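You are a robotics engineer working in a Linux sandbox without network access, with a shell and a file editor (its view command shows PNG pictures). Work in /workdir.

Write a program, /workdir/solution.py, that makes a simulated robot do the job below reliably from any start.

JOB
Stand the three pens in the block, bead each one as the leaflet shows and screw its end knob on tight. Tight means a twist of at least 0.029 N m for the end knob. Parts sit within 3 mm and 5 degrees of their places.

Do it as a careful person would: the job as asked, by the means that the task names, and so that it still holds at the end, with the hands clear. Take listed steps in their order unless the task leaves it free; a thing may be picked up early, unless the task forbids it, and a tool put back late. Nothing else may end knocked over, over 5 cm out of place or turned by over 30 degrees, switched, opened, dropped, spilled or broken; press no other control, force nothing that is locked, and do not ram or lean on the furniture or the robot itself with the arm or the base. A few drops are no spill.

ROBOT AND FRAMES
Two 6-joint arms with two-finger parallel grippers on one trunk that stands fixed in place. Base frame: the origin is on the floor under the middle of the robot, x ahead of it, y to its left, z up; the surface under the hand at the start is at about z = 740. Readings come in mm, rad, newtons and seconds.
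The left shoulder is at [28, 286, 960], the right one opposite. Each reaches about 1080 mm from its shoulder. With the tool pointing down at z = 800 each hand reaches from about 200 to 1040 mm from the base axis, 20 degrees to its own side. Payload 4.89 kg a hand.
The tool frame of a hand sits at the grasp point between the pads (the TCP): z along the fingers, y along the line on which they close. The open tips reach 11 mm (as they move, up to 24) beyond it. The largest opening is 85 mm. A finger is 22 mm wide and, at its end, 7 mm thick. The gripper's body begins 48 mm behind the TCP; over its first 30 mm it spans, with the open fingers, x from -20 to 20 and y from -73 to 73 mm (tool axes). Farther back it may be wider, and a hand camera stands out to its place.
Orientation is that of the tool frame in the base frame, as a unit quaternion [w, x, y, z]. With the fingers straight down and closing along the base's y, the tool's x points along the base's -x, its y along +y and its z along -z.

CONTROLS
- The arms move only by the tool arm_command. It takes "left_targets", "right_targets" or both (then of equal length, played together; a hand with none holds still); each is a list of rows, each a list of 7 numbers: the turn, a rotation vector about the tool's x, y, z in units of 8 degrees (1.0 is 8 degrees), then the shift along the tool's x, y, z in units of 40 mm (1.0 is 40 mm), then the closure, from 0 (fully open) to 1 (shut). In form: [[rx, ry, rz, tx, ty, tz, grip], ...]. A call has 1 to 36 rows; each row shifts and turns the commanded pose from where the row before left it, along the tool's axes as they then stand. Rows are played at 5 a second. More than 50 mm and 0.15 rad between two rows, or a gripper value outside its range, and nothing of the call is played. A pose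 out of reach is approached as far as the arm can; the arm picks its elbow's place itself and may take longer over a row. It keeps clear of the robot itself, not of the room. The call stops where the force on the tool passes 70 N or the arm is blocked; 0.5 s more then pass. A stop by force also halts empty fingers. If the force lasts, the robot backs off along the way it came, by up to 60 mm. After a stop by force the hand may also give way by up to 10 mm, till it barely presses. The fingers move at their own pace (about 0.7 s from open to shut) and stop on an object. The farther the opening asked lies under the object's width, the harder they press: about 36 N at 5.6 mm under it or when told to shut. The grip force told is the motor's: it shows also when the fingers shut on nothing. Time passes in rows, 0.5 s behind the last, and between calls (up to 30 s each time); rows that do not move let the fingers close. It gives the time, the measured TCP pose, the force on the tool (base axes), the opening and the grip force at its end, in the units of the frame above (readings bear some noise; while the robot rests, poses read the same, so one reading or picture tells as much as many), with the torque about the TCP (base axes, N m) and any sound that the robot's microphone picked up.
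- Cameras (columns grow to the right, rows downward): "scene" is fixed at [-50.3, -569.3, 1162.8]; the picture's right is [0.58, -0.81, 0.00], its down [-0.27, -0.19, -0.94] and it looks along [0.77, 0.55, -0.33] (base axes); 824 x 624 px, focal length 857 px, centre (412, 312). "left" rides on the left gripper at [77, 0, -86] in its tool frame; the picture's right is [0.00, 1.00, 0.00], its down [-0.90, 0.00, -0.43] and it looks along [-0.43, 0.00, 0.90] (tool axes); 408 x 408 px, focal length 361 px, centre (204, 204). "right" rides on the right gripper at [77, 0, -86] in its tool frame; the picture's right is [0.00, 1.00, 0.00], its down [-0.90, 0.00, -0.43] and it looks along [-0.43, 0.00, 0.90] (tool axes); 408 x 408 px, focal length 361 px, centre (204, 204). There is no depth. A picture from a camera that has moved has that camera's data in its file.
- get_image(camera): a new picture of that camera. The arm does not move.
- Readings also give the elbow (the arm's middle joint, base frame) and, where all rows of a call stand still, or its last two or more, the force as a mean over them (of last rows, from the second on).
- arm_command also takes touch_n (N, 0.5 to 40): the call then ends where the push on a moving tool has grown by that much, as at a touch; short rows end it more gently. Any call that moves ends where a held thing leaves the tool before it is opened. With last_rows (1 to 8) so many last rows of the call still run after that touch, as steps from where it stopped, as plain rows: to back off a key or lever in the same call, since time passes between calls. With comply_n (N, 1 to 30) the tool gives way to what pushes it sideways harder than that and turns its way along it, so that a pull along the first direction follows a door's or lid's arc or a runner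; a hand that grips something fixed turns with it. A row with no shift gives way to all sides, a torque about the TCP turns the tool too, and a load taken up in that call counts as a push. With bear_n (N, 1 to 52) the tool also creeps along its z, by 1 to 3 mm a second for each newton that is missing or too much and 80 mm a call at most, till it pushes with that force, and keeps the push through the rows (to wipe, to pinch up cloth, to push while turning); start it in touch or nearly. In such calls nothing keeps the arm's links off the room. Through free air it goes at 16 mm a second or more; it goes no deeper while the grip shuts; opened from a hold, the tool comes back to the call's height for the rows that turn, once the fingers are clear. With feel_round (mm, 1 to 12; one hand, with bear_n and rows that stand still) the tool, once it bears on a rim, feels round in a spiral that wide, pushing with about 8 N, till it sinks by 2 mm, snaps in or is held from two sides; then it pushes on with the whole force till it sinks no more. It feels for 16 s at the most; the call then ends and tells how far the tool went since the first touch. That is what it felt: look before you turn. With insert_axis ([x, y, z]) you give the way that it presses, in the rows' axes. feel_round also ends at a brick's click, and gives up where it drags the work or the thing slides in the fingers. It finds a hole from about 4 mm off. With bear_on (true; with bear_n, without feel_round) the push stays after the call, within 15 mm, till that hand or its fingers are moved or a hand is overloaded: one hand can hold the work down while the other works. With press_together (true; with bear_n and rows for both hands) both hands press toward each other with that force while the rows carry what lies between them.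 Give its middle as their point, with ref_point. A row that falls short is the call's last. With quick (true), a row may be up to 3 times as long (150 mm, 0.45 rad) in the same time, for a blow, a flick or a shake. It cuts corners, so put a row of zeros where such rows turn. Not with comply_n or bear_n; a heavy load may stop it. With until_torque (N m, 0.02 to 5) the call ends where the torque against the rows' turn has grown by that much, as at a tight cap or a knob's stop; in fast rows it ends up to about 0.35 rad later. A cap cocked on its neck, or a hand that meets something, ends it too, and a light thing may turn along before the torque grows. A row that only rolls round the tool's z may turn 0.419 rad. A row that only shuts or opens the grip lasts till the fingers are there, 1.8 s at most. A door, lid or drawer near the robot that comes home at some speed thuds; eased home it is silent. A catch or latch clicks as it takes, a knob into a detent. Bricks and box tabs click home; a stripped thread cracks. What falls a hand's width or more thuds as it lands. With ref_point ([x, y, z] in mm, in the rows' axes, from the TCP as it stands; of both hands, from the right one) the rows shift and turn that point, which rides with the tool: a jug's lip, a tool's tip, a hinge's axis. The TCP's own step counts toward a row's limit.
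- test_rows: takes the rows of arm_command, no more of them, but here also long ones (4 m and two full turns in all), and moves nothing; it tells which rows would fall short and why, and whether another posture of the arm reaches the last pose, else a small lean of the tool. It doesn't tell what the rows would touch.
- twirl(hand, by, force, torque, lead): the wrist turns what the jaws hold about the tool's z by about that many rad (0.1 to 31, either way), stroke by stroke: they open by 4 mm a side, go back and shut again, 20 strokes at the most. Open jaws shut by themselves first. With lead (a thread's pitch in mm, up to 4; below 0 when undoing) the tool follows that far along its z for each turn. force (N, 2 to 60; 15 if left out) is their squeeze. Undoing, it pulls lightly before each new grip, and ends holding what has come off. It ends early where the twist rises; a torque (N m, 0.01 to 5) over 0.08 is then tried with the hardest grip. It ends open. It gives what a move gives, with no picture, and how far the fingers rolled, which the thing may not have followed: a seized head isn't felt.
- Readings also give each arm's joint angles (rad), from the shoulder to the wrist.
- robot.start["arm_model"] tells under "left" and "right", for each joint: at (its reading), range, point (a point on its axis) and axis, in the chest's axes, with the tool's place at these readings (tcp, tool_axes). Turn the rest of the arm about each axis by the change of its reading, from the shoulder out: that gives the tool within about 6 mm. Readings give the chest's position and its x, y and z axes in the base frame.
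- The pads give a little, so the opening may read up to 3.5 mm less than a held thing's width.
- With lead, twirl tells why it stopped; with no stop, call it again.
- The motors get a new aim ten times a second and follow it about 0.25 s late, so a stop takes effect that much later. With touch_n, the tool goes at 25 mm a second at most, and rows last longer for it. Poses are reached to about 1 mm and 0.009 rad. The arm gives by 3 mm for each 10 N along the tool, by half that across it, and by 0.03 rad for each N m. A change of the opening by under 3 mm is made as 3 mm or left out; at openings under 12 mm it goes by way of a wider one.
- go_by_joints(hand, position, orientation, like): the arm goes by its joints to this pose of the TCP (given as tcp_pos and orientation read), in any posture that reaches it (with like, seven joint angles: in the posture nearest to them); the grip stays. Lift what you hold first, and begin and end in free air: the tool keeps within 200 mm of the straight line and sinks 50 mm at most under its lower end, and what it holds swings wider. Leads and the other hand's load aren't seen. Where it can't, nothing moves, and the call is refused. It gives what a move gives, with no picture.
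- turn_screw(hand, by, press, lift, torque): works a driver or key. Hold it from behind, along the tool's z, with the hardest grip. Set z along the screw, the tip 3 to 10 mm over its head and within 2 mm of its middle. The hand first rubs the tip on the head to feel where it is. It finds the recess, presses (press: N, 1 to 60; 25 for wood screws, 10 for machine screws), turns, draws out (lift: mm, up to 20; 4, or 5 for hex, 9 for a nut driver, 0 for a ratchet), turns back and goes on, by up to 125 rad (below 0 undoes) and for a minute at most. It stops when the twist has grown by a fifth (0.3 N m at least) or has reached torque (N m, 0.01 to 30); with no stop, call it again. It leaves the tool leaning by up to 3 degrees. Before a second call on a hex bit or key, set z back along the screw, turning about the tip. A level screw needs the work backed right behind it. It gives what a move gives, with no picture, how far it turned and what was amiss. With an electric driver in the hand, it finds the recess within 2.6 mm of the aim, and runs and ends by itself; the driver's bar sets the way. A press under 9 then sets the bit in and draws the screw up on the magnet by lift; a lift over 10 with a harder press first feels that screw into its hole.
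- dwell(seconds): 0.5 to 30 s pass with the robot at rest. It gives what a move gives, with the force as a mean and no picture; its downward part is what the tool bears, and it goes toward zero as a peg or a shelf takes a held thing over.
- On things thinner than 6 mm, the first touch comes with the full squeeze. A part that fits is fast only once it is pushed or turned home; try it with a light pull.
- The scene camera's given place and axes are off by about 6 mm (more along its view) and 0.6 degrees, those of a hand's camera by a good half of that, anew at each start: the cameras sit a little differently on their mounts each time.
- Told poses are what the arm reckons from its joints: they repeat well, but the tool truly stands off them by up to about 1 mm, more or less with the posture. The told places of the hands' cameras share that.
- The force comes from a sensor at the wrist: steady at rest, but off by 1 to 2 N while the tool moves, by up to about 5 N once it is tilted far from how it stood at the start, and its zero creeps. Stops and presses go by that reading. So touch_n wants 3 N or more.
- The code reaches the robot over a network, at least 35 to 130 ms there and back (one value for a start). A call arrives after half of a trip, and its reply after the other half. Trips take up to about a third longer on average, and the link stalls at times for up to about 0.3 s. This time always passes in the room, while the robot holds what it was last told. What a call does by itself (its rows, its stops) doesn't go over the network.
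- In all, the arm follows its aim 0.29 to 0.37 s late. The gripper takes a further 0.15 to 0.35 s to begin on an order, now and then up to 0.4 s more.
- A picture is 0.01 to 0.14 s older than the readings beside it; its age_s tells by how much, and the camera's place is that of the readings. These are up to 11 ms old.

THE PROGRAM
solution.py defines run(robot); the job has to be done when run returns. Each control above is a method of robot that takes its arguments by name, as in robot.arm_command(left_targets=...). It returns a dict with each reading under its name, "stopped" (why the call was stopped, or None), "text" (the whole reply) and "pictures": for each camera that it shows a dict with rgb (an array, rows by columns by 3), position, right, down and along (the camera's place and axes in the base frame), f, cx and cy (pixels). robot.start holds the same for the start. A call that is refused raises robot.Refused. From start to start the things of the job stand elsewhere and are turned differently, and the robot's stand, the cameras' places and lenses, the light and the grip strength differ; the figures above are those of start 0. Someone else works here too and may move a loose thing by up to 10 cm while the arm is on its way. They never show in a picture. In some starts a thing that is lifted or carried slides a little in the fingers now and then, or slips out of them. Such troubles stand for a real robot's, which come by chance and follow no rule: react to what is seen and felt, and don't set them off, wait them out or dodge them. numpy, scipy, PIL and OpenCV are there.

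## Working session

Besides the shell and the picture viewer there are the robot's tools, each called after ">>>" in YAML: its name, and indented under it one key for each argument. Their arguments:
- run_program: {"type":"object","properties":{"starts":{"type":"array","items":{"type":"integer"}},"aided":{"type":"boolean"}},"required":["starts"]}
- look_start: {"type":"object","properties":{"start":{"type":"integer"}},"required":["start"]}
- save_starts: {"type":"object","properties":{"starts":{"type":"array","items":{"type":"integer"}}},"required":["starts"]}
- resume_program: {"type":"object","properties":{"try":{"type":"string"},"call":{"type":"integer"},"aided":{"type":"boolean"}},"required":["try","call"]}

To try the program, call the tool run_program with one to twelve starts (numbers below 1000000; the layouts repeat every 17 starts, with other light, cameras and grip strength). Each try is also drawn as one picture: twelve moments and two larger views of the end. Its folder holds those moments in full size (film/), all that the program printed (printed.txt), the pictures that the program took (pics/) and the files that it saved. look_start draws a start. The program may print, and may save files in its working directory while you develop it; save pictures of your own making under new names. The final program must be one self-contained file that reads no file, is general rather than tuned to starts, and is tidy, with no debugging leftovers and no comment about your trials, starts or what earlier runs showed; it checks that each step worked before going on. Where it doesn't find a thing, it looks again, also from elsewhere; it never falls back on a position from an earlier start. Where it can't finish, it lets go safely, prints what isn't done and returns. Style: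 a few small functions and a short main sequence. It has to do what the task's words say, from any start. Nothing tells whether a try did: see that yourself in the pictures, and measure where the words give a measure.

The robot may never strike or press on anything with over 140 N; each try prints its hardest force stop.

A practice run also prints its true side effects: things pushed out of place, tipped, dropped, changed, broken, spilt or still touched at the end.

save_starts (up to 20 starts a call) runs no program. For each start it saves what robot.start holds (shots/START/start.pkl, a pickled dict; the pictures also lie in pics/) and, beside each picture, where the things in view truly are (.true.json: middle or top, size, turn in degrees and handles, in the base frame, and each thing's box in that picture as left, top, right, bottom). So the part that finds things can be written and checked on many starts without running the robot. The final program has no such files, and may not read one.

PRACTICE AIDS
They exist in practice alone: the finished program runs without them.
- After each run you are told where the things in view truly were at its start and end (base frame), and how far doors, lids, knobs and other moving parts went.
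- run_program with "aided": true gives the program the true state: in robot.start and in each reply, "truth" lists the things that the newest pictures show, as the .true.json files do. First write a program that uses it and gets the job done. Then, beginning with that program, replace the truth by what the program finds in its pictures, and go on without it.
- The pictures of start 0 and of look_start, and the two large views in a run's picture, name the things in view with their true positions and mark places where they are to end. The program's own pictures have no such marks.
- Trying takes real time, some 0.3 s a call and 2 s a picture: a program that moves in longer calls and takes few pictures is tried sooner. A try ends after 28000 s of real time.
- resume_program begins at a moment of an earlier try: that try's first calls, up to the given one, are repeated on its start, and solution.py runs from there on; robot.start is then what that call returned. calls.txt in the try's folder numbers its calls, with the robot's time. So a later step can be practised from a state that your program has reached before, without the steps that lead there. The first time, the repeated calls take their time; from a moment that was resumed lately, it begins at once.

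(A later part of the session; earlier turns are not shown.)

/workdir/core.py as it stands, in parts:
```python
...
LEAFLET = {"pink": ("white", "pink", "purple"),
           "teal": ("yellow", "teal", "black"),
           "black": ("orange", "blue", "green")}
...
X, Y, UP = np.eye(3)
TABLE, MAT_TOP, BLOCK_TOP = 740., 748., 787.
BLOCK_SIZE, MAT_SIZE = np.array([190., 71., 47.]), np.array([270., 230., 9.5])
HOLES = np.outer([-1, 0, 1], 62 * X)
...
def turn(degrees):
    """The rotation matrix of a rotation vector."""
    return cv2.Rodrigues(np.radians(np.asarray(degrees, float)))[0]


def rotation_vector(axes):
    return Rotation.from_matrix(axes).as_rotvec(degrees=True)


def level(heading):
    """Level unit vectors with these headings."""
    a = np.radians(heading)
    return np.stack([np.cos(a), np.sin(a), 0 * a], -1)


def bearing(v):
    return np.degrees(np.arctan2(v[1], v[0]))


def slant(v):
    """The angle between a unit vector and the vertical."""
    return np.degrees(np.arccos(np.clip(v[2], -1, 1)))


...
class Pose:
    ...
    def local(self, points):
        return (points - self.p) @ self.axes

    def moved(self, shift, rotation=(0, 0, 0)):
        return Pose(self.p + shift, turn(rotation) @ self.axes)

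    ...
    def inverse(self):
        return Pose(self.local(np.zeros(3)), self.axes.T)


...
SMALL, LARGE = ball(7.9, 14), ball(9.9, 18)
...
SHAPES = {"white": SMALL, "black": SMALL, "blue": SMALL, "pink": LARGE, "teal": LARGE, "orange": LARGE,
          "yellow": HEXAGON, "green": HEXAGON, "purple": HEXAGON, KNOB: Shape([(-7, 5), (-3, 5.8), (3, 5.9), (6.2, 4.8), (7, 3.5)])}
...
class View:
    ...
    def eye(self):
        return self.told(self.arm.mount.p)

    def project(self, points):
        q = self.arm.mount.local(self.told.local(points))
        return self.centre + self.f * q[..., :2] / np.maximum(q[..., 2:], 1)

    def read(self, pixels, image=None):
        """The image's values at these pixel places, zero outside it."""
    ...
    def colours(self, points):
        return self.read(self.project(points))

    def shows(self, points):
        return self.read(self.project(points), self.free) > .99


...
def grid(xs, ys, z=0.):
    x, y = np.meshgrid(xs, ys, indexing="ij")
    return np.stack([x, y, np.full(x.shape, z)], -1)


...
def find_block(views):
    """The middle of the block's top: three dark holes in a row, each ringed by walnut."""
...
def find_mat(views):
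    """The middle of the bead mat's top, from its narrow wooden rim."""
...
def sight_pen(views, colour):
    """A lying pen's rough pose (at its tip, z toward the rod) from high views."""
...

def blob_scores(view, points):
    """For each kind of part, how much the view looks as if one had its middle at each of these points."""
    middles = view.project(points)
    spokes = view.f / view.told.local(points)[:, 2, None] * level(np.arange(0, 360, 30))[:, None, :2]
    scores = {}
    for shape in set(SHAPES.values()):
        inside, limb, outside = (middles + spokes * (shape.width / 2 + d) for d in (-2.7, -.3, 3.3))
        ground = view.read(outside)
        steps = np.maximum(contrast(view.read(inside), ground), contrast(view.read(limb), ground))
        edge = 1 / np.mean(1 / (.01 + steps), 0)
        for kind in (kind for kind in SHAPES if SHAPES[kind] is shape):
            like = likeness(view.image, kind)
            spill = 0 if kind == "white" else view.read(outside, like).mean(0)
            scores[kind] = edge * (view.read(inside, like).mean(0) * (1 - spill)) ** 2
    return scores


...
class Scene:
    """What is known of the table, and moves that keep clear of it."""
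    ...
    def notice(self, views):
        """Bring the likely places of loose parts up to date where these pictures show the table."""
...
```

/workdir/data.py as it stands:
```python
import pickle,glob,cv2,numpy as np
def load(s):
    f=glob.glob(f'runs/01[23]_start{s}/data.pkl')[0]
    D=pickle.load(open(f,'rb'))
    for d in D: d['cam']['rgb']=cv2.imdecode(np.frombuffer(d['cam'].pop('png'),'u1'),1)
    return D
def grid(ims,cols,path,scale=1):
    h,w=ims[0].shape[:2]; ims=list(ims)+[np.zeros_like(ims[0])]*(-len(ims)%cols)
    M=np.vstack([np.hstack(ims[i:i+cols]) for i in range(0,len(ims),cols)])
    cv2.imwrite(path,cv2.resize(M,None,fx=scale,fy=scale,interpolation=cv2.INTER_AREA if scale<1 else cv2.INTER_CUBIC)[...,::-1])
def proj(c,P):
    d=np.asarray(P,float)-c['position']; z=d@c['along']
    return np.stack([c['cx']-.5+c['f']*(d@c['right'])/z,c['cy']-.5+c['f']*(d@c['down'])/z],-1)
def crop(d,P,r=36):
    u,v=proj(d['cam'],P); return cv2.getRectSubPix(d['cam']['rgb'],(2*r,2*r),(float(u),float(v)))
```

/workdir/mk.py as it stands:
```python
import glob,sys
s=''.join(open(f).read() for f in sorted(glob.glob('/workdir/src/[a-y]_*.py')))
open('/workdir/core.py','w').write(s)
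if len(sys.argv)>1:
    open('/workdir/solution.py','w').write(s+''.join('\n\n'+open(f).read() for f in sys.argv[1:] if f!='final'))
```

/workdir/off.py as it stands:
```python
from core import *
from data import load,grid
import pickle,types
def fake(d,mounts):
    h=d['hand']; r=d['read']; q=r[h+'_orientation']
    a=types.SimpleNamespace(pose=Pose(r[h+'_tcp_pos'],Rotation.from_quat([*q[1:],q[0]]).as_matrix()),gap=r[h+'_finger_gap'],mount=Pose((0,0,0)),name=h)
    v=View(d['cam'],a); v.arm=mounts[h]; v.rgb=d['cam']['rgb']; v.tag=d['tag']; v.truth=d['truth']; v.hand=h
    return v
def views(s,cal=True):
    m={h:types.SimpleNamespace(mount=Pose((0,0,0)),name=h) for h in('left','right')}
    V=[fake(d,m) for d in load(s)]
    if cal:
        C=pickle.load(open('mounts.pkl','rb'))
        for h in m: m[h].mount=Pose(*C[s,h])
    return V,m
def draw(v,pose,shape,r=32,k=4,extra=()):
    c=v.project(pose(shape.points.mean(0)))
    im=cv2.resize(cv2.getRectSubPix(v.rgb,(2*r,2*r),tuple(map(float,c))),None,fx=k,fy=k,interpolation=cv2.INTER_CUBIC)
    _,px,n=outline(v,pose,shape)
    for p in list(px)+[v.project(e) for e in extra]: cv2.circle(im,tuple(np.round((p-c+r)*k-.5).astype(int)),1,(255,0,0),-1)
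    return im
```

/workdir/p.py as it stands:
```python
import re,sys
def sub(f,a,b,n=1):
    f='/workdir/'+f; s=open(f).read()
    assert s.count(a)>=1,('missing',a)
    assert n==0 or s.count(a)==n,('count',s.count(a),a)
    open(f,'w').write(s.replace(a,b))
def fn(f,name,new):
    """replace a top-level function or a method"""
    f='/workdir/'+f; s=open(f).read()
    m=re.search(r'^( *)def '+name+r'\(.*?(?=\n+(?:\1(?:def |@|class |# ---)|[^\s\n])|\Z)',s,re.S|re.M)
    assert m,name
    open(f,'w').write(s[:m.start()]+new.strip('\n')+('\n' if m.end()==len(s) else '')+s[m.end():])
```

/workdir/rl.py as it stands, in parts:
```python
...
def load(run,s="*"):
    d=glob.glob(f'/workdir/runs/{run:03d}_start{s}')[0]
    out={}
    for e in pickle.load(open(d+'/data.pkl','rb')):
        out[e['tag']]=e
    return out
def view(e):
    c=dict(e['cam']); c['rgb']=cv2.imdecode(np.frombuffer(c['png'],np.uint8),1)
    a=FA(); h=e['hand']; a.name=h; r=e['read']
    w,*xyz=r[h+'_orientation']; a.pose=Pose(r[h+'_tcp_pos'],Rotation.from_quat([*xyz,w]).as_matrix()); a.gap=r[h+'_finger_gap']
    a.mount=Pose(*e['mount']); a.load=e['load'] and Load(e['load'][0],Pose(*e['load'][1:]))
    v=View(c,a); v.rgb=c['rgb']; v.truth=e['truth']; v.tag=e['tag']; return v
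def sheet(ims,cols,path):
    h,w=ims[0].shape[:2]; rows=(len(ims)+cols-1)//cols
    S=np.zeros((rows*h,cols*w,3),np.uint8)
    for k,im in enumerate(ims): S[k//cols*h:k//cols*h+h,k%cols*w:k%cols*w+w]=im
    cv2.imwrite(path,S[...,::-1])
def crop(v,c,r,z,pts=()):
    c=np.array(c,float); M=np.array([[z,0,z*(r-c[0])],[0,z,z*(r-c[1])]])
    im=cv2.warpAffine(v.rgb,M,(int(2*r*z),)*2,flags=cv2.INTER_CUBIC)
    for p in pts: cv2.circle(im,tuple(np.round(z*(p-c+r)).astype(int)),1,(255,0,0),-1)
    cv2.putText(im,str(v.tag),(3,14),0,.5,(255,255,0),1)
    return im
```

View /workdir/v/a.png

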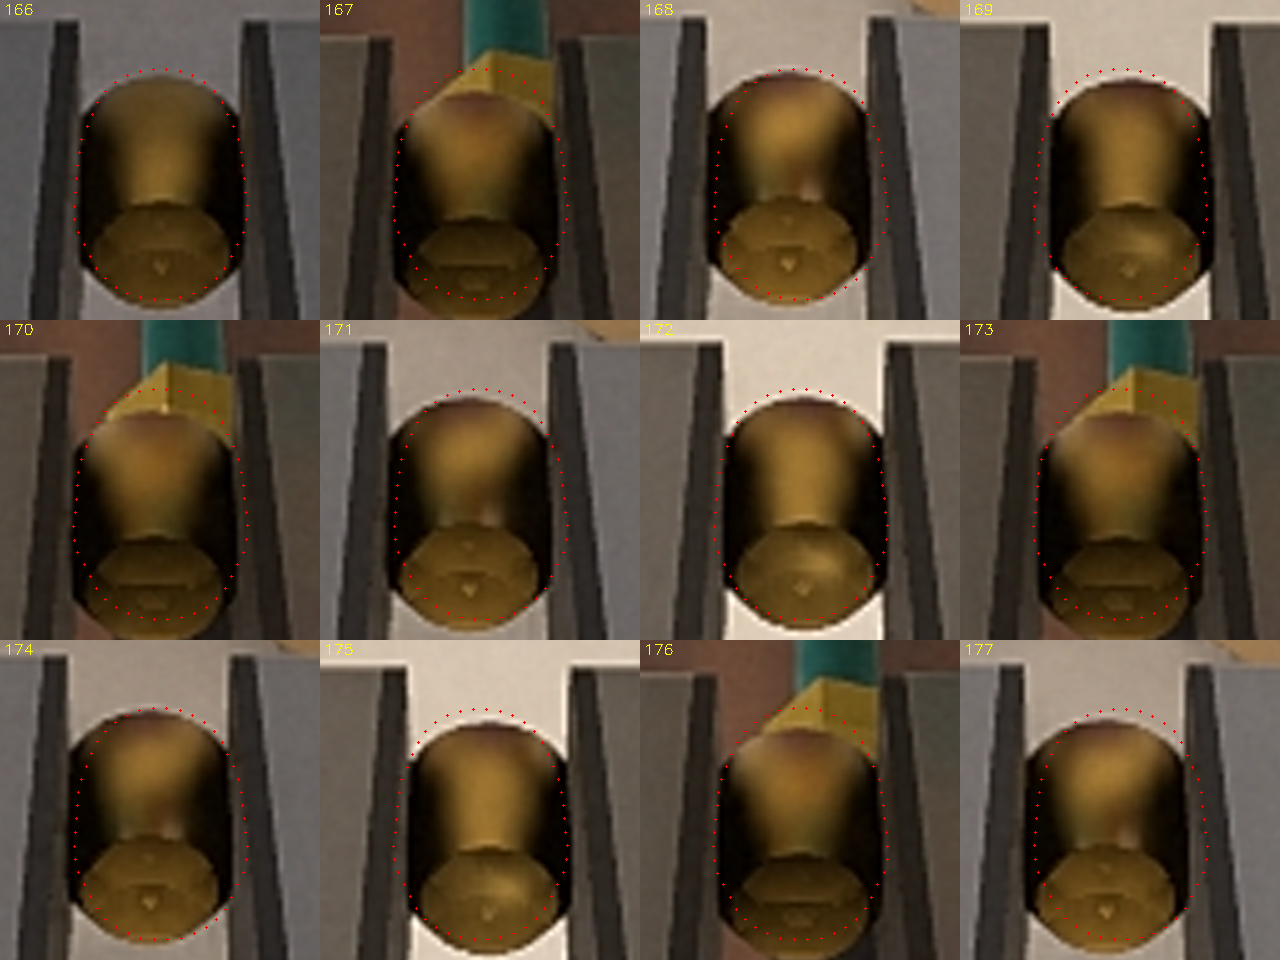

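```bash
cd /workdir && cat > a.py <<'EOF'
from rl import *
import json
for s in (4,2):
  D=load(17,s)
  out=[]
  for t,e in D.items():
    c=e['cam']; h=e['hand']; r=e['read']
    w,*xyz=r[h+'_orientation']; tool=Pose(r[h+'_tcp_pos'],Rotation.from_quat([*xyz,w]).as_matrix())
    told=Pose(c['position'],np.array([c['right'],c['down'],c['along']]).T)
    m=tool.inverse()@told
    out.append((t,h=='right',*m.p,*rotation_vector(m.axes),c.get('age_s',0)))
  o=np.array(out)
  for side in (0,1):
    q=o[o[:,1]==side]; med=np.median(q[:,2:8],0); print(s,side,med.round(2),'sd',q[:,2:8].std(0).round(2))
  if s==4:
    for row in o[163:182]: print(int(row[0]),(row[2:8]-med).round(2),row[8])
print({k:v for k,v in c.items() if k!='png'}); print(r)
EOF
python a.py
```

```text
4 0 [ 77.01  -0.15 -85.86 -19.93 -19.99  88.43] sd [0.33 0.32 0.25 0.08 0.05 0.06]
4 1 [ 7.706e+01  8.000e-02 -8.681e+01 -1.998e+01 -1.997e+01  8.843e+01] sd [0.57 0.51 0.2  0.07 0.07 0.05]
164 [ 0.55  0.25  0.16 -0.05  0.06 -0.04] 0.023
165 [ 0.19  0.35  0.11  0.01 -0.06  0.05] 0.038
166 [ 0.07 -0.07 -0.07  0.    0.07 -0.01] 0.044
167 [-0.94 -0.05 -0.09  0.05 -0.16  0.03] 0.041
168 [ 0.44 -0.89  0.19 -0.03 -0.02 -0.03] 0.024
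169 [ 0.16  0.77 -0.22 -0.01 -0.03  0.01] 0.031
170 [-0.86 -0.21  0.04 -0.   -0.16  0.02] 0.026
171 [ 0.05 -0.73 -0.29  0.07  0.02 -0.  ] 0.023
172 [ 0.13  0.22  0.01 -0.08  0.03  0.07] 0.039
173 [-1.15 -0.01 -0.18  0.02  0.01  0.04] 0.028
174 [ 0.41 -0.81  0.21 -0.01  0.02 -0.  ] 0.025
175 [-0.38  0.39 -0.22 -0.02  0.13  0.01] 0.031
176 [-1.01 -0.03  0.33  0.   -0.07 -0.08] 0.024
177 [-0.02 -1.08 -0.3   0.05 -0.01 -0.17] 0.031
178 [-0.15  0.56  0.12  0.    0.03 -0.02] 0.025
179 [-1.03 -0.35  0.05 -0.05 -0.07 -0.05] 0.03
180 [ 0.11 -0.69 -0.04  0.14  0.02 -0.08] 0.051
181 [-0.07  0.42 -0.09  0.04  0.03 -0.05] 0.024
182 [-1.04 -0.41  0.01 -0.04 -0.07 -0.01] 0.051
2 0 [ 76.93  -0.21 -85.75 -20.   -20.05  88.38] sd [0.36 0.35 0.23 0.08 0.11 0.07]
2 1 [ 7.711e+01  8.000e-02 -8.682e+01 -1.995e+01 -1.999e+01  8.838e+01] sd [0.56 0.6  0.22 0.1  0.09 0.06]
{'position': array([ 463. , -137.8,  882.7]), 'right': array([-4.947e-01, -8.690e-01, -2.000e-04]), 'down': array([-0.7847,  0.4466,  0.4299]), 'along': array([-0.3735,  0.2128, -0.9029]), 'f': 361.2, 'cx': 204.0, 'cy': 204.0, 'age_s': 0.082}
{'stopped': None, 'clock': 675.9, 'left_tcp_pos': [329.7, 539.8, 1059.9], 'left_orientation': [0.001, 0.001, 1.0, -0.001], 'left_ft_force': [-0.2, 0.5, 0.4], 'left_mean force': [-0.06, 0.4, 0.46], 'left_ft_torque': [-0.08, -0.02, 0.01], 'left_finger_gap': 85.1, 'left_grasp_force': 0.2, 'left_joint angles': [-0.892, -0.569, 0.0, 2.18, 1.613, 1.569, -0.894], 'left_elbow': [-78.0, 238.2, 1317.8], 'right_tcp_pos': [395.4, -99.1, 795.8], 'right_orientation': [0.0, 0.967, -0.256, -0.001], 'right_ft_force': [0.2, -0.1, 0.5], 'right_mean force': [0.39, -0.17, 0.33], 'right_ft_torque': [0.01, 0.0, -0.02], 'right_finger_gap': 27.2, 'right_grasp_force': 0.0, 'right_joint angles': [0.469, 0.307, 0.0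, 2.25, 2.557, 1.569, -2.154], 'right_elbow': [170.9, -356.0, 1365.2], "right joints allow a turn about the tool's z of": [5.061, -0.873], 'chest position': [0.1, -0.0, 960.0], 'chest axes': [[1.0, 0.0, 0.0], [0.0, 1.0, 0.0], [0.0, 0.0, 1.0]]}
```

```bash
cd /workdir && cat > a.py <<'EOF'
from rl import *
D=load(17,1)
last={h:[e for e in D.values() if e['hand']==h][-1]['mount'] for h in('left','right')}
for e in D.values(): e['mount']=last[e['hand']]
V={t:view(e) for t,e in D.items()}
ov=[V[t] for t in range(1,9)]
sc=Scene.__new__(Scene); sc.arms=[]; sc.lying={}; sc.standing={}; sc.loose={k:[] for k in SHAPES}
sc.block=find_block(ov); sc.mat=find_mat(ov); sc.back=950
for c in LEAFLET: sc.lying[c]=sight_pen(ov,c)
sc.cradles=[pen.moved((TABLE + 21 - pen.p[2]) * UP) for pen in sc.lying.values()]
sc.notice(ov)
def show(k): print(k,[(round(float(s),3),p.round().astype(int).tolist()) for s,p in sc.loose[k]])
for k in SHAPES: show(k)
sc.notice([V[t] for t in (50,51,52)]); show('white')
sc.lying={}
sc.notice([V[t] for t in range(54,62)]); show('white')
sheet([crop(v,v.project(np.array([553,-325,748.])),40,4) for v in ov+[V[t] for t in range(54,62)] if v.shows(np.array([[553,-325,748.]]))[0]],4,'v/a.png')
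EOF
python a.py; cat > b.py <<'EOF'
from off import *
for s in range(17):
    V,m=views(s)
    ov=[v for v in V if v.eye[2]>1050 and slant(-v.tool.z)<25][:8]
    T=[t for v in V for t in v.truth if t['name']=='bead board']
    mat=find_mat(ov); t=T[0]
    print(s,len(ov),(mat.p-t['centre'])[:2],round((bearing(mat.x)-t['turn']+45)%90-45,1) if 'turn' in t else t)
EOF
python b.py | head -20
```

```text
white [(0.09, [686, 146, 747]), (0.08, [712, 142, 747]), (0.079, [682, 30, 747]), (0.077, [726, 140, 747]), (0.061, [694, -44, 747]), (0.057, [948, -172, 747])]
black [(0.167, [690, -268, 755]), (0.04, [520, 62, 747]), (0.027, [858, 384, 747]), (0.027, [698, 36, 747]), (0.026, [748, 42, 747]), (0.023, [522, 152, 747])]
blue [(0.495, [586, -168, 756])]
pink [(0.204, [778, -150, 755])]
teal [(0.336, [750, -264, 755])]
orange [(0.55, [696, -330, 755])]
yellow [(0.524, [652, -180, 755])]
green [(0.196, [738, -164, 755])]
purple [(0.149, [754, -324, 755])]
brass [(0.324, [624, -214, 755]), (0.312, [634, -334, 755]), (0.293, [628, -274, 755]), (0.048, [658, -180, 755])]
white [(0.079, [682, 30, 747]), (0.064, [674, 148, 747]), (0.061, [694, -44, 747]), (0.059, [696, 144, 747]), (0.057, [948, -172, 747]), (0.054, [668, 232, 747]), (0.05, [622, 86, 747]), (0.05, [622, 88, 747]), (0.043, [676, 212, 747])]
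white [(0.109, [674, 148, 747]), (0.098, [670, 172, 747]), (0.089, [710, 142, 747]), (0.084, [724, 140, 747]), (0.075, [682, 30, 747]), (0.073, [800, 294, 747]), (0.057, [948, -172, 747])]Traceback (most recent call last):
  File "/workdir/b.py", line 6, in <module>
    mat=find_mat(ov); t=T[0]
  File "/workdir/core.py", line 356, in find_mat
    raise Trouble("the bead mat is not in sight")
core.Trouble: the bead mat is not in sight
```

View /workdir/v/a.png

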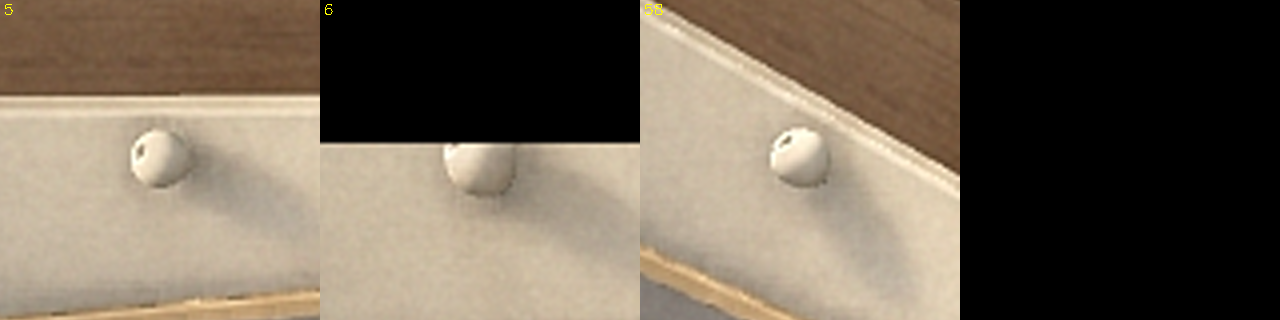

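```bash
cd /workdir && cat > b.py <<'EOF'
from off import *
V,m=views(0)
for v in V: print(v.tag,v.hand,v.eye.round(),round(slant(-v.tool.z)),end=' | ')
print(V[0].truth[0], {t['name'] for v in V for t in v.truth})
EOF
python b.py | cut -c1-3000; cat c.py | head -40
```

```text
over left [ 640.  260. 1145.] 25 | over left [ 641.   59. 1145.] 25 | over right [ 590.  -79. 1158.] 25 | over right [ 590. -258. 1159.] 25 | ('part', {'name': 'end knob', 'centre': [461.0, -283.0, 755.0], 'size': [12.0, 12.0, 14.0], 'yaw': 91.0, 'tilt': 0, 'foot_top_z': [748.0, 762.0]}) right [ 419. -352.  914.] 0 | ('part', {'name': 'end knob', 'centre': [461.0, -283.0, 755.0], 'size': [12.0, 12.0, 14.0], 'yaw': 91.0, 'tilt': 0, 'foot_top_z': [748.0, 762.0]}) right [ 391. -241.  914.] 0 | ('part', {'name': 'hexagon bead', 'centre': [581.0, -282.0, 755.0], 'size': [20.0, 17.0, 14.0], 'yaw': 91.0, 'tilt': 0, 'foot_top_z': [748.0, 762.0]}) right [ 510. -240.  914.] 0 | ('part', {'name': 'hexagon bead', 'centre': [581.0, -282.0, 755.0], 'size': [20.0, 17.0, 14.0], 'yaw': 91.0, 'tilt': 0, 'foot_top_z': [748.0, 762.0]}) right [ 538. -351.  915.] 0 | ('part', {'name': 'large bead', 'centre': [516.0, -273.0, 757.0], 'size': [20.0, 20.0, 18.0], 'yaw': 33.0, 'tilt': 0, 'foot_top_z': [748.0, 766.0]}) right [ 474. -342.  914.] 0 | ('part', {'name': 'large bead', 'centre': [516.0, -273.0, 757.0], 'size': [20.0, 20.0, 18.0], 'yaw': 33.0, 'tilt': 0, 'foot_top_z': [748.0, 766.0]}) right [ 445. -231.  914.] 0 | ('part', {'name': 'small bead', 'centre': [631.0, -261.0, 755.0], 'size': [16.0, 16.0, 14.0], 'yaw': -70.0, 'tilt': 0, 'foot_top_z': [748.0, 762.0]}) right [ 560. -218.  914.] 0 | ('part', {'name': 'small bead', 'centre': [631.0, -261.0, 755.0], 'size': [16.0, 16.0, 14.0], 'yaw': -70.0, 'tilt': 0, 'foot_top_z':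 [748.0, 762.0]}) right [ 589. -330.  914.] 0 | ('part', {'name': 'end knob', 'centre': [461.0, -223.0, 755.0], 'size': [12.0, 12.0, 14.0], 'yaw': 91.0, 'tilt': 0, 'foot_top_z': [748.0, 762.0]}) right [ 419. -292.  914.] 0 | ('part', {'name': 'end knob', 'centre': [461.0, -223.0, 755.0], 'size': [12.0, 12.0, 14.0], 'yaw': 91.0, 'tilt': 0, 'foot_top_z': [748.0, 762.0]}) right [ 391. -181.  914.] 0 | ('part', {'name': 'large bead', 'centre': [581.0, -222.0, 757.0], 'size': [20.0, 20.0, 18.0], 'yaw': 91.0, 'tilt': 0, 'foot_top_z': [748.0, 766.0]}) right [ 512. -180.  913.] 0 | ('part', {'name': 'large bead', 'centre': [581.0, -222.0, 757.0], 'size': [20.0, 20.0, 18.0], 'yaw': 91.0, 'tilt': 0, 'foot_top_z': [748.0, 766.0]}) right [ 540. -291.  913.] 0 | ('part', {'name': 'small bead', 'centre': [495.0, -213.0, 755.0], 'size': [16.0, 16.0, 14.0], 'yaw': -108.0, 'tilt': 0, 'foot_top_z': [748.0, 762.0]}) right [ 453. -281.  914.] 0 | ('part', {'name': 'small bead', 'centre': [495.0, -213.0, 755.0], 'size': [16.0, 16.0, 14.0], 'yaw': -108.0, 'tilt': 0, 'foot_top_z': [748.0, 762.0]}) right [ 426. -170.  914.] 0 | ('part', {'name': 'large bead', 'centre': [495.0, -174.0, 757.0], 'size': [20.0, 20.0, 18.0], 'yaw': 115.0, 'tilt': 0, 'foot_top_z': [748.0, 766.0]}) right [ 425. -132.  914.] 0 | ('part', {'name': 'large bead', 'centre': [495.0, -174.0, 757.0], 'size': [20.0, 20.0, 18.0], 'yaw': 115.0, 'tilt': 0, 'foot_top_z': [748.0, 766.0]}) right [ 454. -242.  
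from b import *
res={k:[] for k in SHAPES}
for s in range(17):
    V,m=views(s); O=[v for v in V if v.tag=='over']
    T={(t['name'],tuple(t['centre'])):t for v in O for t in v.truth if 'pen' not in t['name']}
    K={}
    for t in T.values():
        vs=[v for v in V if v.shows(np.array([t['centre']]))[0] and any(u['centre']==t['centre'] for u in v.truth)]
        if vs: K.setdefault(kind_of(t,min(vs,key=lambda v:np.linalg.norm(v.eye-t['centre']))),[]).append(t['centre'])
    mat=find_mat(O); S=spot_parts(O,PLAN+745*UP)
    for k in SHAPES:
        c=[q for q in S[k] if q[1][0]<mat.p[0]+190]; ok=[any(np.hypot(*(p-q)[:2])<7 for q in K.get(k,[])) for _,p in c]
        n=len(K.get(k,[])); good=[a for (a,_),o in zip(c,ok) if o]; bad=[(a,p) for (a,p),o in zip(c,ok) if not o]
        res[k].append((min(good) if len(good)==n and n else 0,bad[0][0] if bad else 0))
        if not all(ok[:n]) or len(good)<n: print(s,k,K.get(k),[(round(float(a),2),p[:2].tolist(),o) for (a,p),o in zip(c[:4],ok)])
for k,r in res.items(): print(k,'true',np.round(np.sort(np.array(r)[:,0])[[0,1,2,8]],2),'false',np.round(np.sort(np.array(r)[:,1])[[8,-2,-1]],2))
```

```bash
cd /workdir && cat > e.py <<'EOF'
from p import *
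sub('src/c_find.py','''def blob_scores(view, points):
    """For each kind of part, how much the view looks as if one had its middle at each of these points."""
    middles = view.project(points)
    spokes = view.f / view.told.local(points)[:, 2, None] * level(np.arange(0, 360, 30))[:, None, :2]
''','''def roundness(view, points, radius):
    """How well the picture's edges run round each of these points at this radius, from -1 to 1."""
    light = cv2.GaussianBlur(view.image[..., 0], (0, 0), .7)
    dx, dy = (cv2.Sobel(light, -1, *order, scale=1 / 8) for order in ((1, 0), (0, 1)))
    grain = np.dstack([dx * dx - dy * dy, 2 * dx * dy]) / (dx * dx + dy * dy + .006 ** 2)[..., None]
    headings = np.arange(0, 360, 20)[:, None]
    rim = view.project(points) + radius * view.f / view.told.local(points)[:, 2, None] * level(headings)[..., :2]
    return (view.read(rim, grain) * level(2 * headings)[..., :2]).sum(-1).mean(0)


def blob_scores(view, points):
    """For each kind of part, how much the view looks as if one had its middle at each of these points."""
    middles = view.project(points)
    spokes = view.f / view.told.local(points)[:, 2, None] * level(np.arange(0, 360, 30))[:, None, :2]
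''')
sub('src/c_find.py','''** 2
    return scores''','''** 2
    for kind in ("white", "black"):
        scores[kind] *= np.clip(2.5 * roundness(view, points, SMALL.width / 2 - .5) - .6, 0, 1.5)
    return scores''')
EOF
python e.py; python mk.py; cat > b.py <<'EOF'
import off,rl,sys
from core import *
def sets():
    for s in range(17):
        V,m=off.views(s); yield s,[v for v in V if v.tag=='over'],V
    for s in range(6):
        D=rl.load(17,s); last={h:[e for e in D.values() if e['hand']==h][-1]['mount'] for h in('left','right')}
        for e in D.values(): e['mount']=last[e['hand']]
        V=[rl.view(D[t]) for t in range(1,9)]; yield f'r{s}',V,V
def scene(O):
    sc=Scene.__new__(Scene); sc.arms=[]; sc.lying={}; sc.standing={}; sc.loose={k:[] for k in SHAPES}
    sc.block=find_block(O); sc.mat=find_mat(O)
    corners = np.array(list(product((-.5, .5), repeat=3)))
    sc.back = max(sc.block(corners * BLOCK_SIZE)[:, 0].max(), sc.mat(corners * MAT_SIZE)[:, 0].max()) + 25
    for c in LEAFLET: sc.lying[c]=sight_pen(O,c)
    sc.cradles=[pen.moved((TABLE + 21 - pen.p[2]) * UP) for pen in sc.lying.values()]
    return sc
if __name__=='__main__':
  for s,O,V in sets():
    sc=scene(O); sc.notice(O)
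    T=[np.array(t['centre']) for v in O for t in v.truth if t['name']=='small bead']
    out=[]
    for k in('white','black'):
        out.append(' '.join(f"{a:.3f}{'*' if any(np.hypot(*(p-q)[:2])<6 for q in T) else ' '}" for a,p in sc.loose[k][:3]).ljust(22))
    B=[t for v in V for t in v.truth if t['name']=='bead board']
    print(s,*out,B and ((sc.mat.p-B[0]['centre'])[:2],round((bearing(sc.mat.x)-B[0]['yaw']+45)%90-45,1)))
EOF
python b.py
```

```text
0 0.200*                 0.407*                 []Traceback (most recent call last):
  File "/workdir/b.py", line 20, in <module>
    sc=scene(O); sc.notice(O)
  File "/workdir/b.py", line 12, in scene
    sc.block=find_block(O); sc.mat=find_mat(O)
             ~~~~~~~~~~^^^
  File "/workdir/core.py", line 292, in find_block
    raise Trouble("the block is not in sight")
core.Trouble: the block is not in sight
```

```bash
cd /workdir && cat > c.py <<'EOF'
from b import *
import core
bm=core.best_match
def spy(*a):
    r=bm(*a); spy.s=r[1]; spy.p=r[0]; return r
core.best_match=spy
for s,O,V in sets():
    T=[t for v in V for t in v.truth if t['name']=='pen block'][0]
    try: find_block(O)
    except Trouble: pass
    a=(round(float(spy.s),3),(spy.p.p-T['centre'])[:2])
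    try: find_mat(O)
    except Trouble: pass
    print(s,len(O),*a,round(float(spy.s),3))
EOF
python c.py
```

```text
0 4 0.686 [-1.  0.] 0.168
1 4 0.007 [-40. 205.] 0.113
2 4 0.691 [-1. -1.] 0.17
3 4 0.912 [-3.  0.] 0.129
4 4 0.784 [-1. -1.] 0.17
5 4 0.823 [ 0. -1.] 0.161
6 4 0.486 [1. 1.] 0.177
7 4 0.839 [-2. -3.] 0.173
8 4 0.776 [ 0. -2.] 0.157
9 4 0.724 [ 0. -1.] 0.13
10 4 0.722 [0. 1.] 0.151
11 4 0.964 [ 1. -1.] 0.129
12 4 0.88 [-1.  1.] 0.172
13 4 0.62 [ 1. -1.] 0.172
14 4 0.662 [1. 1.] 0.17
15 4 0.763 [ 0. -1.] 0.164
16 4 0.826 [ 1. -1.] 0.123
r0 8 0.634 [ 1. -2.] 0.173
r1 8 1.01 [0. 1.] 0.156
r2 8 0.879 [-1. -1.] 0.171
r3 8 0.88 [-3.  0.] 0.161
r4 8 0.853 [-1. -1.] 0.18
r5 8 0.935 [ 0. -1.] 0.167
```

```bash
cd /workdir && cat > c.py <<'EOF'
from b import *
V,m=off.views(1); O=[v for v in V if v.tag=='over']
rl.sheet([rl.crop(v,(204,204),204,320/408,v.project(Pose((786,7,787),turn(8*UP))(HOLES))) for v in O],4,'v/a.png')
b=Pose((786,7,787),turn(8*UP))
for v in O: print(v.colours(b(HOLES+[0,12,0])).round(2).tolist(), v.colours(b(HOLES)).round(2)[:,0], v.shows(b(HOLES)))
EOF
python c.py
```

```text
[[0.0, 0.0, 0.0], [0.0, 0.0, 0.0], [0.0, 0.0, 0.0]] [0. 0. 0.] [False False False]
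[[-0.9100000262260437, 0.20999999344348907, 0.20000000298023224], [-1.0499999523162842, 0.23000000417232513, 0.18000000715255737], [0.0, 0.0, 0.0]] [-2.53 -2.47  0.  ] [ True  True False]
[[-1.0800000429153442, 0.2800000011920929, 0.28999999165534973], [-1.1699999570846558, 0.20999999344348907, 0.2199999988079071], [0.0, 0.0, 0.0]] [-2.04 -2.09  0.  ] [ True  True False]
[[0.0, 0.0, 0.0], [0.0, 0.0, 0.0], [0.0, 0.0, 0.0]] [0. 0. 0.] [False False False]
```

View /workdir/v/a.png

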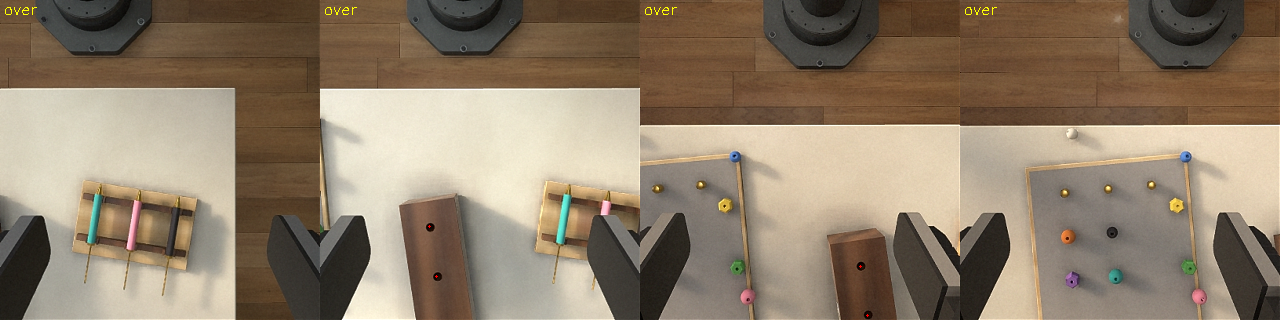

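```bash
cd /workdir && sed -i 's/sc.block=find_block(O); sc.mat/T=[t for v in O for t in v.truth if t["name"]=="pen block"][0]; sc.block=Pose(np.array(T["centre"])+24*UP,turn(T["yaw"]*UP)); sc.mat/' b.py && python b.py; grep -oh "bead board middle[^;]*" runs/*/printed.txt | head; ls shots | head -3; python - <<'EOF'
import json,glob
for f in sorted(glob.glob('/workdir/shots/*/pics/*.true.json'))[:3]: print(f,[t['name'] for t in (lambda j: j if isinstance(j,list) else j.get('things',j))(json.load(open(f)))])
EOF
```

```text
0 0.200*                 0.407*                 []
1 0.046                  0.345*                 []
2 0.166*                 0.358*                 []
3 0.174*                 0.360*                 []
4 0.097*                 0.370*                 []
5 0.170* 0.028           0.274*                 []
6 0.173* 0.018  0.017    0.326*                 []
7 0.069* 0.017           0.262*                 []
8 0.120*                 0.328*                 []
9 0.134*                 0.303*                 []
10 0.135*                 0.551*                 []
11 0.094*                 0.407*                 []
12 0.199*                 0.310*                 []
13 0.179*                 0.374* 0.019  0.019    []
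14 0.190*                 0.378*                 []
15 0.159*                 0.356*                 []
16 0.049  0.047*          0.339*                 []
r0 0.188*                 0.307*                 []
r1 0.042                  0.247* 0.022  0.016    []
r2 0.197*                 0.356*                 []
r3 0.160* 0.020           0.334*                 []
r4 0.138*                 0.379*                 []
r5 0.231                  0.269*                 []
0
1
10
/workdir/shots/0/pics/000_left.true.json ['pen block', 'beadable pen', 'small bead', 'large bead', 'hexagon bead', 'beadable pen', 'hexagon bead', 'large bead', 'small bead', 'beadable pen', 'large bead', 'small bead', 'hexagon bead', 'end knob', 'end knob', 'end knob']
/workdir/shots/0/pics/000_right.true.json ['pen block', 'beadable pen', 'small bead', 'large bead', 'hexagon bead', 'beadable pen', 'hexagon bead', 'large bead', 'small bead', 'beadable pen', 'large bead', 'small bead', 'hexagon bead', 'end knob', 'end knob', 'end knob']
/workdir/shots/0/pics/000_scene.true.json ['pen block', 'beadable pen', 'small bead', 'large bead', 'hexagon bead', 'beadable pen', 'hexagon bead', 'large bead', 'small bead', 'beadable pen', 'large bead', 'small bead', 'hexagon bead', 'end knob', 'end knob', 'end knob']
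```

```bash
cd /workdir && cat > c.py <<'EOF'
from b import *
import core
ims=[]
for s,O,V in sets():
    if s not in (1,16,'r1','r5'): continue
    sc=scene(O); sc.notice(O)
    T={tuple(t['centre']) for v in V for t in v.truth if t['name']=='small bead'}
    print(s,T,[(round(float(a),3),p.tolist()) for a,p in sc.loose['white']])
    for a,p in sc.loose['white']:
        for v in O:
            if v.shows(p[None])[0] and len(ims)<16: ims.append(rl.crop(v,v.project(p),20,4)); print('  ',round(float(roundness(v,p[None],7.4)[0]),2),end='')
        print()
rl.sheet(ims,8,'v/a.png')
EOF
python c.py
```

```text
1 {(553.0, -325.0, 748.0), (586.0, -168.0, 755.0), (690.0, -270.0, 755.0)} [(0.046, [556.0, -318.0, 747.0])]
   0.63
16 {(741.0, -183.0, 755.0), (578.0, -308.0, 747.0), (690.0, -268.0, 755.0)} [(0.049, [390.0, -262.0, 747.0]), (0.047, [578.0, -308.0, 747.0])]
   0.0   0.76
   0.73
r1 {(553.0, -325.0, 748.0), (586.0, -168.0, 755.0), (690.0, -270.0, 755.0)} [(0.042, [548.0, -330.0, 747.0])]
   0.61
r5 {(734.0, -190.0, 755.0), (653.0, -166.0, 755.0), (700.0, -23.0, 747.0)} [(0.231, [734.0, -184.0, 755.0])]
   0.94   0.93   0.98   0.95
```

View /workdir/v/a.png

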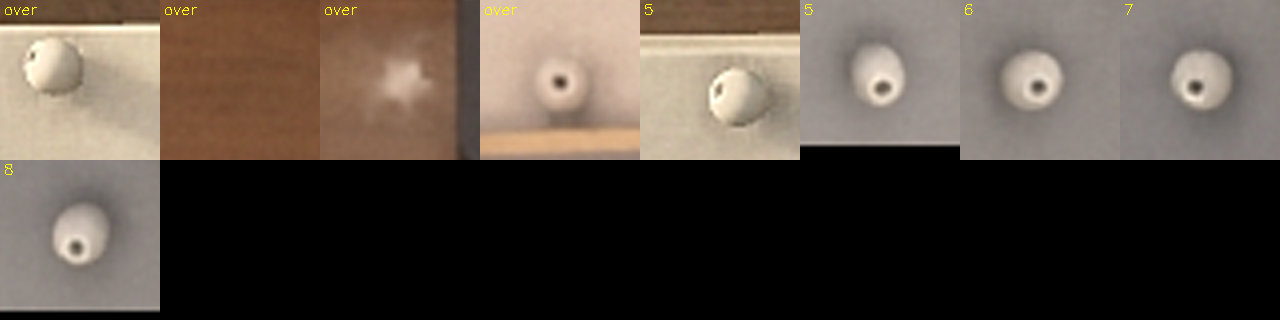

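```bash
cd /workdir && cat > c.py <<'EOF'
from b import *
import core
np.set_printoptions(linewidth=200,suppress=True)
for s,O,V in sets():
    if s!='r1': continue
    v=O[4]; P=grid(np.arange(544,563,2),np.arange(-334,-315,2),747)
    print((roundness(v,P.reshape(-1,3),7.4).reshape(P.shape[:2])*100).round().astype(int))
    print((blob_scores(v,P.reshape(-1,3))['white'].reshape(P.shape[:2])*1000).round().astype(int))
    print(v.project(np.array([553,-325,748.])),v.project(np.array([548,-330,747.])))
    print(v.colours(P[4]).round(2).T)
EOF
python c.py
```

```text
[[-14   4  19   4 -11  -9 -27 -23 -14  -8]
 [  0  17  36  22  11  -2 -13 -25 -23 -12]
 [ 11  39  61  48  22  23  16  -4  -2   6]
 [ 11  42  64  61  39  22  15  14  25  30]
 [  2  33  55  66  54   1  14  30  45  35]
 [ 11  15  26  36  39 -10  10  28  44  40]
 [-13   2  21  10   0 -25 -16  19  41  38]
 [-26 -22   1  -5 -17 -41 -25  13  32  36]
 [-30 -25  -8  -5 -22 -21 -15   4  14   8]
 [-29 -26 -22 -28  -9  -4 -11  -9  -6 -11]]
[[ 0  0  0  0  0  0  0  0  0  0]
 [ 0  0 21  0  0  0  0  0  0  0]
 [ 0 17 55 40  0  0  0  0  0  0]
 [ 0 23 67 69 23  0  0  0  1  6]
 [ 0 10 45 85 45  0  0  7 27 12]
 [ 0  0  3 17 21  0  0  4 23 15]
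 [ 0  0  0  0  0  0  0  0 18 13]
 [ 0  0  0  0  0  0  0  0  7 11]
 [ 0  0  0  0  0  0  0  0  0  0]
 [ 0  0  0  0  0  0  0  0  0  0]]
[178.71504617 237.5318357 ] [174.16620807 232.8816256 ]
[[ 0.11  0.29  0.24  0.33  0.29  0.18  0.04 -0.06 -0.14 -0.25]
 [ 0.   -0.04 -0.02 -0.01  0.    0.01 -0.   -0.01  0.    0.02]
 [-0.   -0.04 -0.01 -0.01 -0.   -0.01 -0.02 -0.02 -0.    0.  ]]
```

```bash
cd /workdir && cat > mv.py <<'EOF'
import sys,pickle,glob,numpy as np
def moves(run,s):
    D=pickle.load(open(glob.glob(f'/workdir/runs/{run:03d}_start{s}')[0]+'/data.pkl','rb'))
    known=[]
    for e in D:
        for t in e['truth'] or []:
            c=np.array(t['centre'])
            if not any(k[0]==t['name'] and np.linalg.norm(k[1]-c)<1.9 for k in known):
                if e['tag']>8 and c[2]<775: print(' pic',e['tag'],t['name'],c.astype(int).tolist(),'T',t['tilt'],'hand',np.round(e['read'][e['hand']+'_tcp_pos']).astype(int).tolist())
                known.append((t['name'],c))
if __name__=='__main__':
    for s in sys.argv[2:]: print('==',s); moves(int(sys.argv[1]),int(s))
EOF
python mv.py 17 4 3 2 | head -50; sed -n '/thread_bead  pink white/,/thread_bead  teal yellow/p' runs/017_start4/printed.txt | cut -c1-150
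```

```text
== 4
 pic 34 beadable pen [701, 340, 761] T 90 hand [690, 237, 806]
 pic 53 small bead [762, -241, 755] T 0 hand [759, -244, 823]
 pic 69 hexagon bead [739, -209, 755] T 0 hand [738, -208, 824]
 pic 69 large bead [744, -154, 757] T 0 hand [738, -208, 824]
 pic 96 large bead [760, -221, 757] T 0 hand [759, -226, 823]
 pic 166 end knob [556, -110, 755] T 0 hand [559, -171, 803]
 pic 166 end knob [557, -230, 755] T 0 hand [559, -171, 803]
== 3
 pic 34 beadable pen [786, 361, 761] T 90 hand [746, 266, 805]
 pic 53 small bead [596, -255, 755] T 0 hand [592, -257, 823]
 pic 69 hexagon bead [761, -83, 755] T 0 hand [764, -84, 824]
 pic 107 large bead [766, -81, 757] T 0 hand [764, -82, 824]
 pic 134 hexagon bead [766, -82, 755] T 0 hand [762, -84, 824]
 pic 161 hexagon bead [745, -99, 755] T 0 hand [741, -101, 824]
== 2
 pic 35 beadable pen [524, 339, 761] T 90 hand [568, 245, 805]
 pic 82 large bead [484, -177, 757] T 0 hand [515, -130, 824]
 pic 83 large bead [469, -207, 757] T 0 hand [519, -125, 823]
[123 t233 pic47] thread_bead  pink white
  [pic50] measure_part P([523.9, -190.1, 755.4] sl16.7 b-176) q0.83 true small bead d[-0.1, -1.1, 0.4] T15
[131 t250 pic50] take  R white P([523.9, -190.1, 755.4] sl16.7 b-176) P([523.9, -190.1, 773.2] sl180.0 b0) 27.80 15.80
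[138 t260 pic52] set_down  R R
    <141> r [763.3, -239.4, 775.4] F[-0.1, 0.3, 0.3] Tz0.03 g15.7 stopped in row 7 (right hand): the force on the tool changed by as much as was asked
  [pic55] measure_part P([762.5, -242.2, 756.5] sl3.0 b-170) q0.89 true small bead d[0.5, -1.2, 1.5] T0
[151 t283 pic55] take  R white P([762.5, -242.2, 756.5] sl3.0 b-170) P([762.5, -242.2, 774.8] sl180.0 b0) 27.80 15.80
[158 t292 pic57] put_on_rod  R pink 16
  [pic60] measure_rod P([660.4, 139.4, 746.9] sl0.1 b-88) q0.73 top [660.4, 139.2, 881.9] true beadable pen d[0.4, -0.7, 0.4] T0
  [pic63] measure_rod P([660.6, 139.3, 746.4] sl0.3 b-154) q0.81 top [660.0, 139.0, 881.4] true beadable pen d[0.3, -0.9, -0.1] T0
[175 t331 pic63] thread_bead  teal yellow
```

```bash
cd /workdir && cat > c.py <<'EOF'
from rl import *
for run,s in ((16,0),(17,3),(17,4),(17,2)):
  D=load(run,s); prev=None
  for t,e in D.items():
    L=e['load']
    if L and L[0] in('yellow','green','purple') and not (prev and prev['load']):
        v=view(e); p=v.tool@v.arm.load.pose
        tr=min(e['truth'],key=lambda u:np.linalg.norm(u['centre']-p.p))
        print(run,s,t,L[0],'gap',v.arm.gap,'tool x',round(bearing(v.tool.x)%60),'fit x',round(bearing(p.x)%60),'true yaw',tr['yaw']%60,'T',tr['tilt'],tr['size'])
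    prev=e
D=load(16,0); ims=[]
for t in (53,86,98):
    v=view(D[t]); p=v.tool@v.arm.load.pose; ims.append(crop(v,v.project(p.p),50,3.2))
D=load(16,0)
for t in (61,):
    v=view(D[t]); p=v.tool@v.arm.load.pose; ims.append(crop(v,v.project(p.p),50,3.2))
sheet(ims,4,'v/a.png')
EOF
python c.py; grep -h -i "gap" runs/00[4-9]*/printed.txt | grep -oE "gap 1[6-9]\.[0-9]|gap 20\.[0-9]" | sort | uniq -c
```

```text
16 0 53 yellow gap 20.0 tool x 23 fit x 23 true yaw 53.0 T 0 [20.0, 17.0, 14.0]
16 0 86 purple gap 20.0 tool x 20 fit x 20 true yaw 50.0 T 0 [20.0, 17.0, 14.0]
16 0 98 green gap 20.0 tool x 27 fit x 27 true yaw 57.0 T 0 [20.0, 17.0, 14.0]
17 3 68 yellow gap 20.1 tool x 22 fit x 54 true yaw 53.0 T 90 [20.0, 17.0, 14.0]
17 3 73 yellow gap 20.1 tool x 20 fit x 19 true yaw 49.0 T 0 [20.0, 17.0, 14.0]
17 3 133 purple gap 20.1 tool x 59 fit x 59 true yaw 29.0 T 0 [20.0, 17.0, 14.0]
17 3 138 purple gap 20.1 tool x 16 fit x 16 true yaw 46.0 T 0 [20.0, 17.0, 14.0]
17 3 160 green gap 20.8 tool x 60 fit x 59 true yaw 29.0 T 9 [20.0, 17.0, 14.0]
17 3 165 green gap 20.1 tool x 31 fit x 31 true yaw 1.0 T 0 [20.0, 17.0, 14.0]
17 4 68 yellow gap 19.5 tool x 33 fit x 22 true yaw 3.0 T 90 [20.0, 17.0, 14.0]
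17 4 73 yellow gap 20.0 tool x 36 fit x 36 true yaw 6.0 T 0 [20.0, 17.0, 14.0]
17 4 133 purple gap 20.0 tool x 59 fit x 59 true yaw 30.0 T 0 [20.0, 17.0, 14.0]
17 4 155 green gap 20.0 tool x 37 fit x 37 true yaw 7.0 T 0 [20.0, 17.0, 14.0]
17 2 64 yellow gap 19.9 tool x 40 fit x 40 true yaw 10.0 T 0 [20.0, 17.0, 14.0]
      7 gap 17.3
      4 gap 19.2
      2 gap 19.5
```

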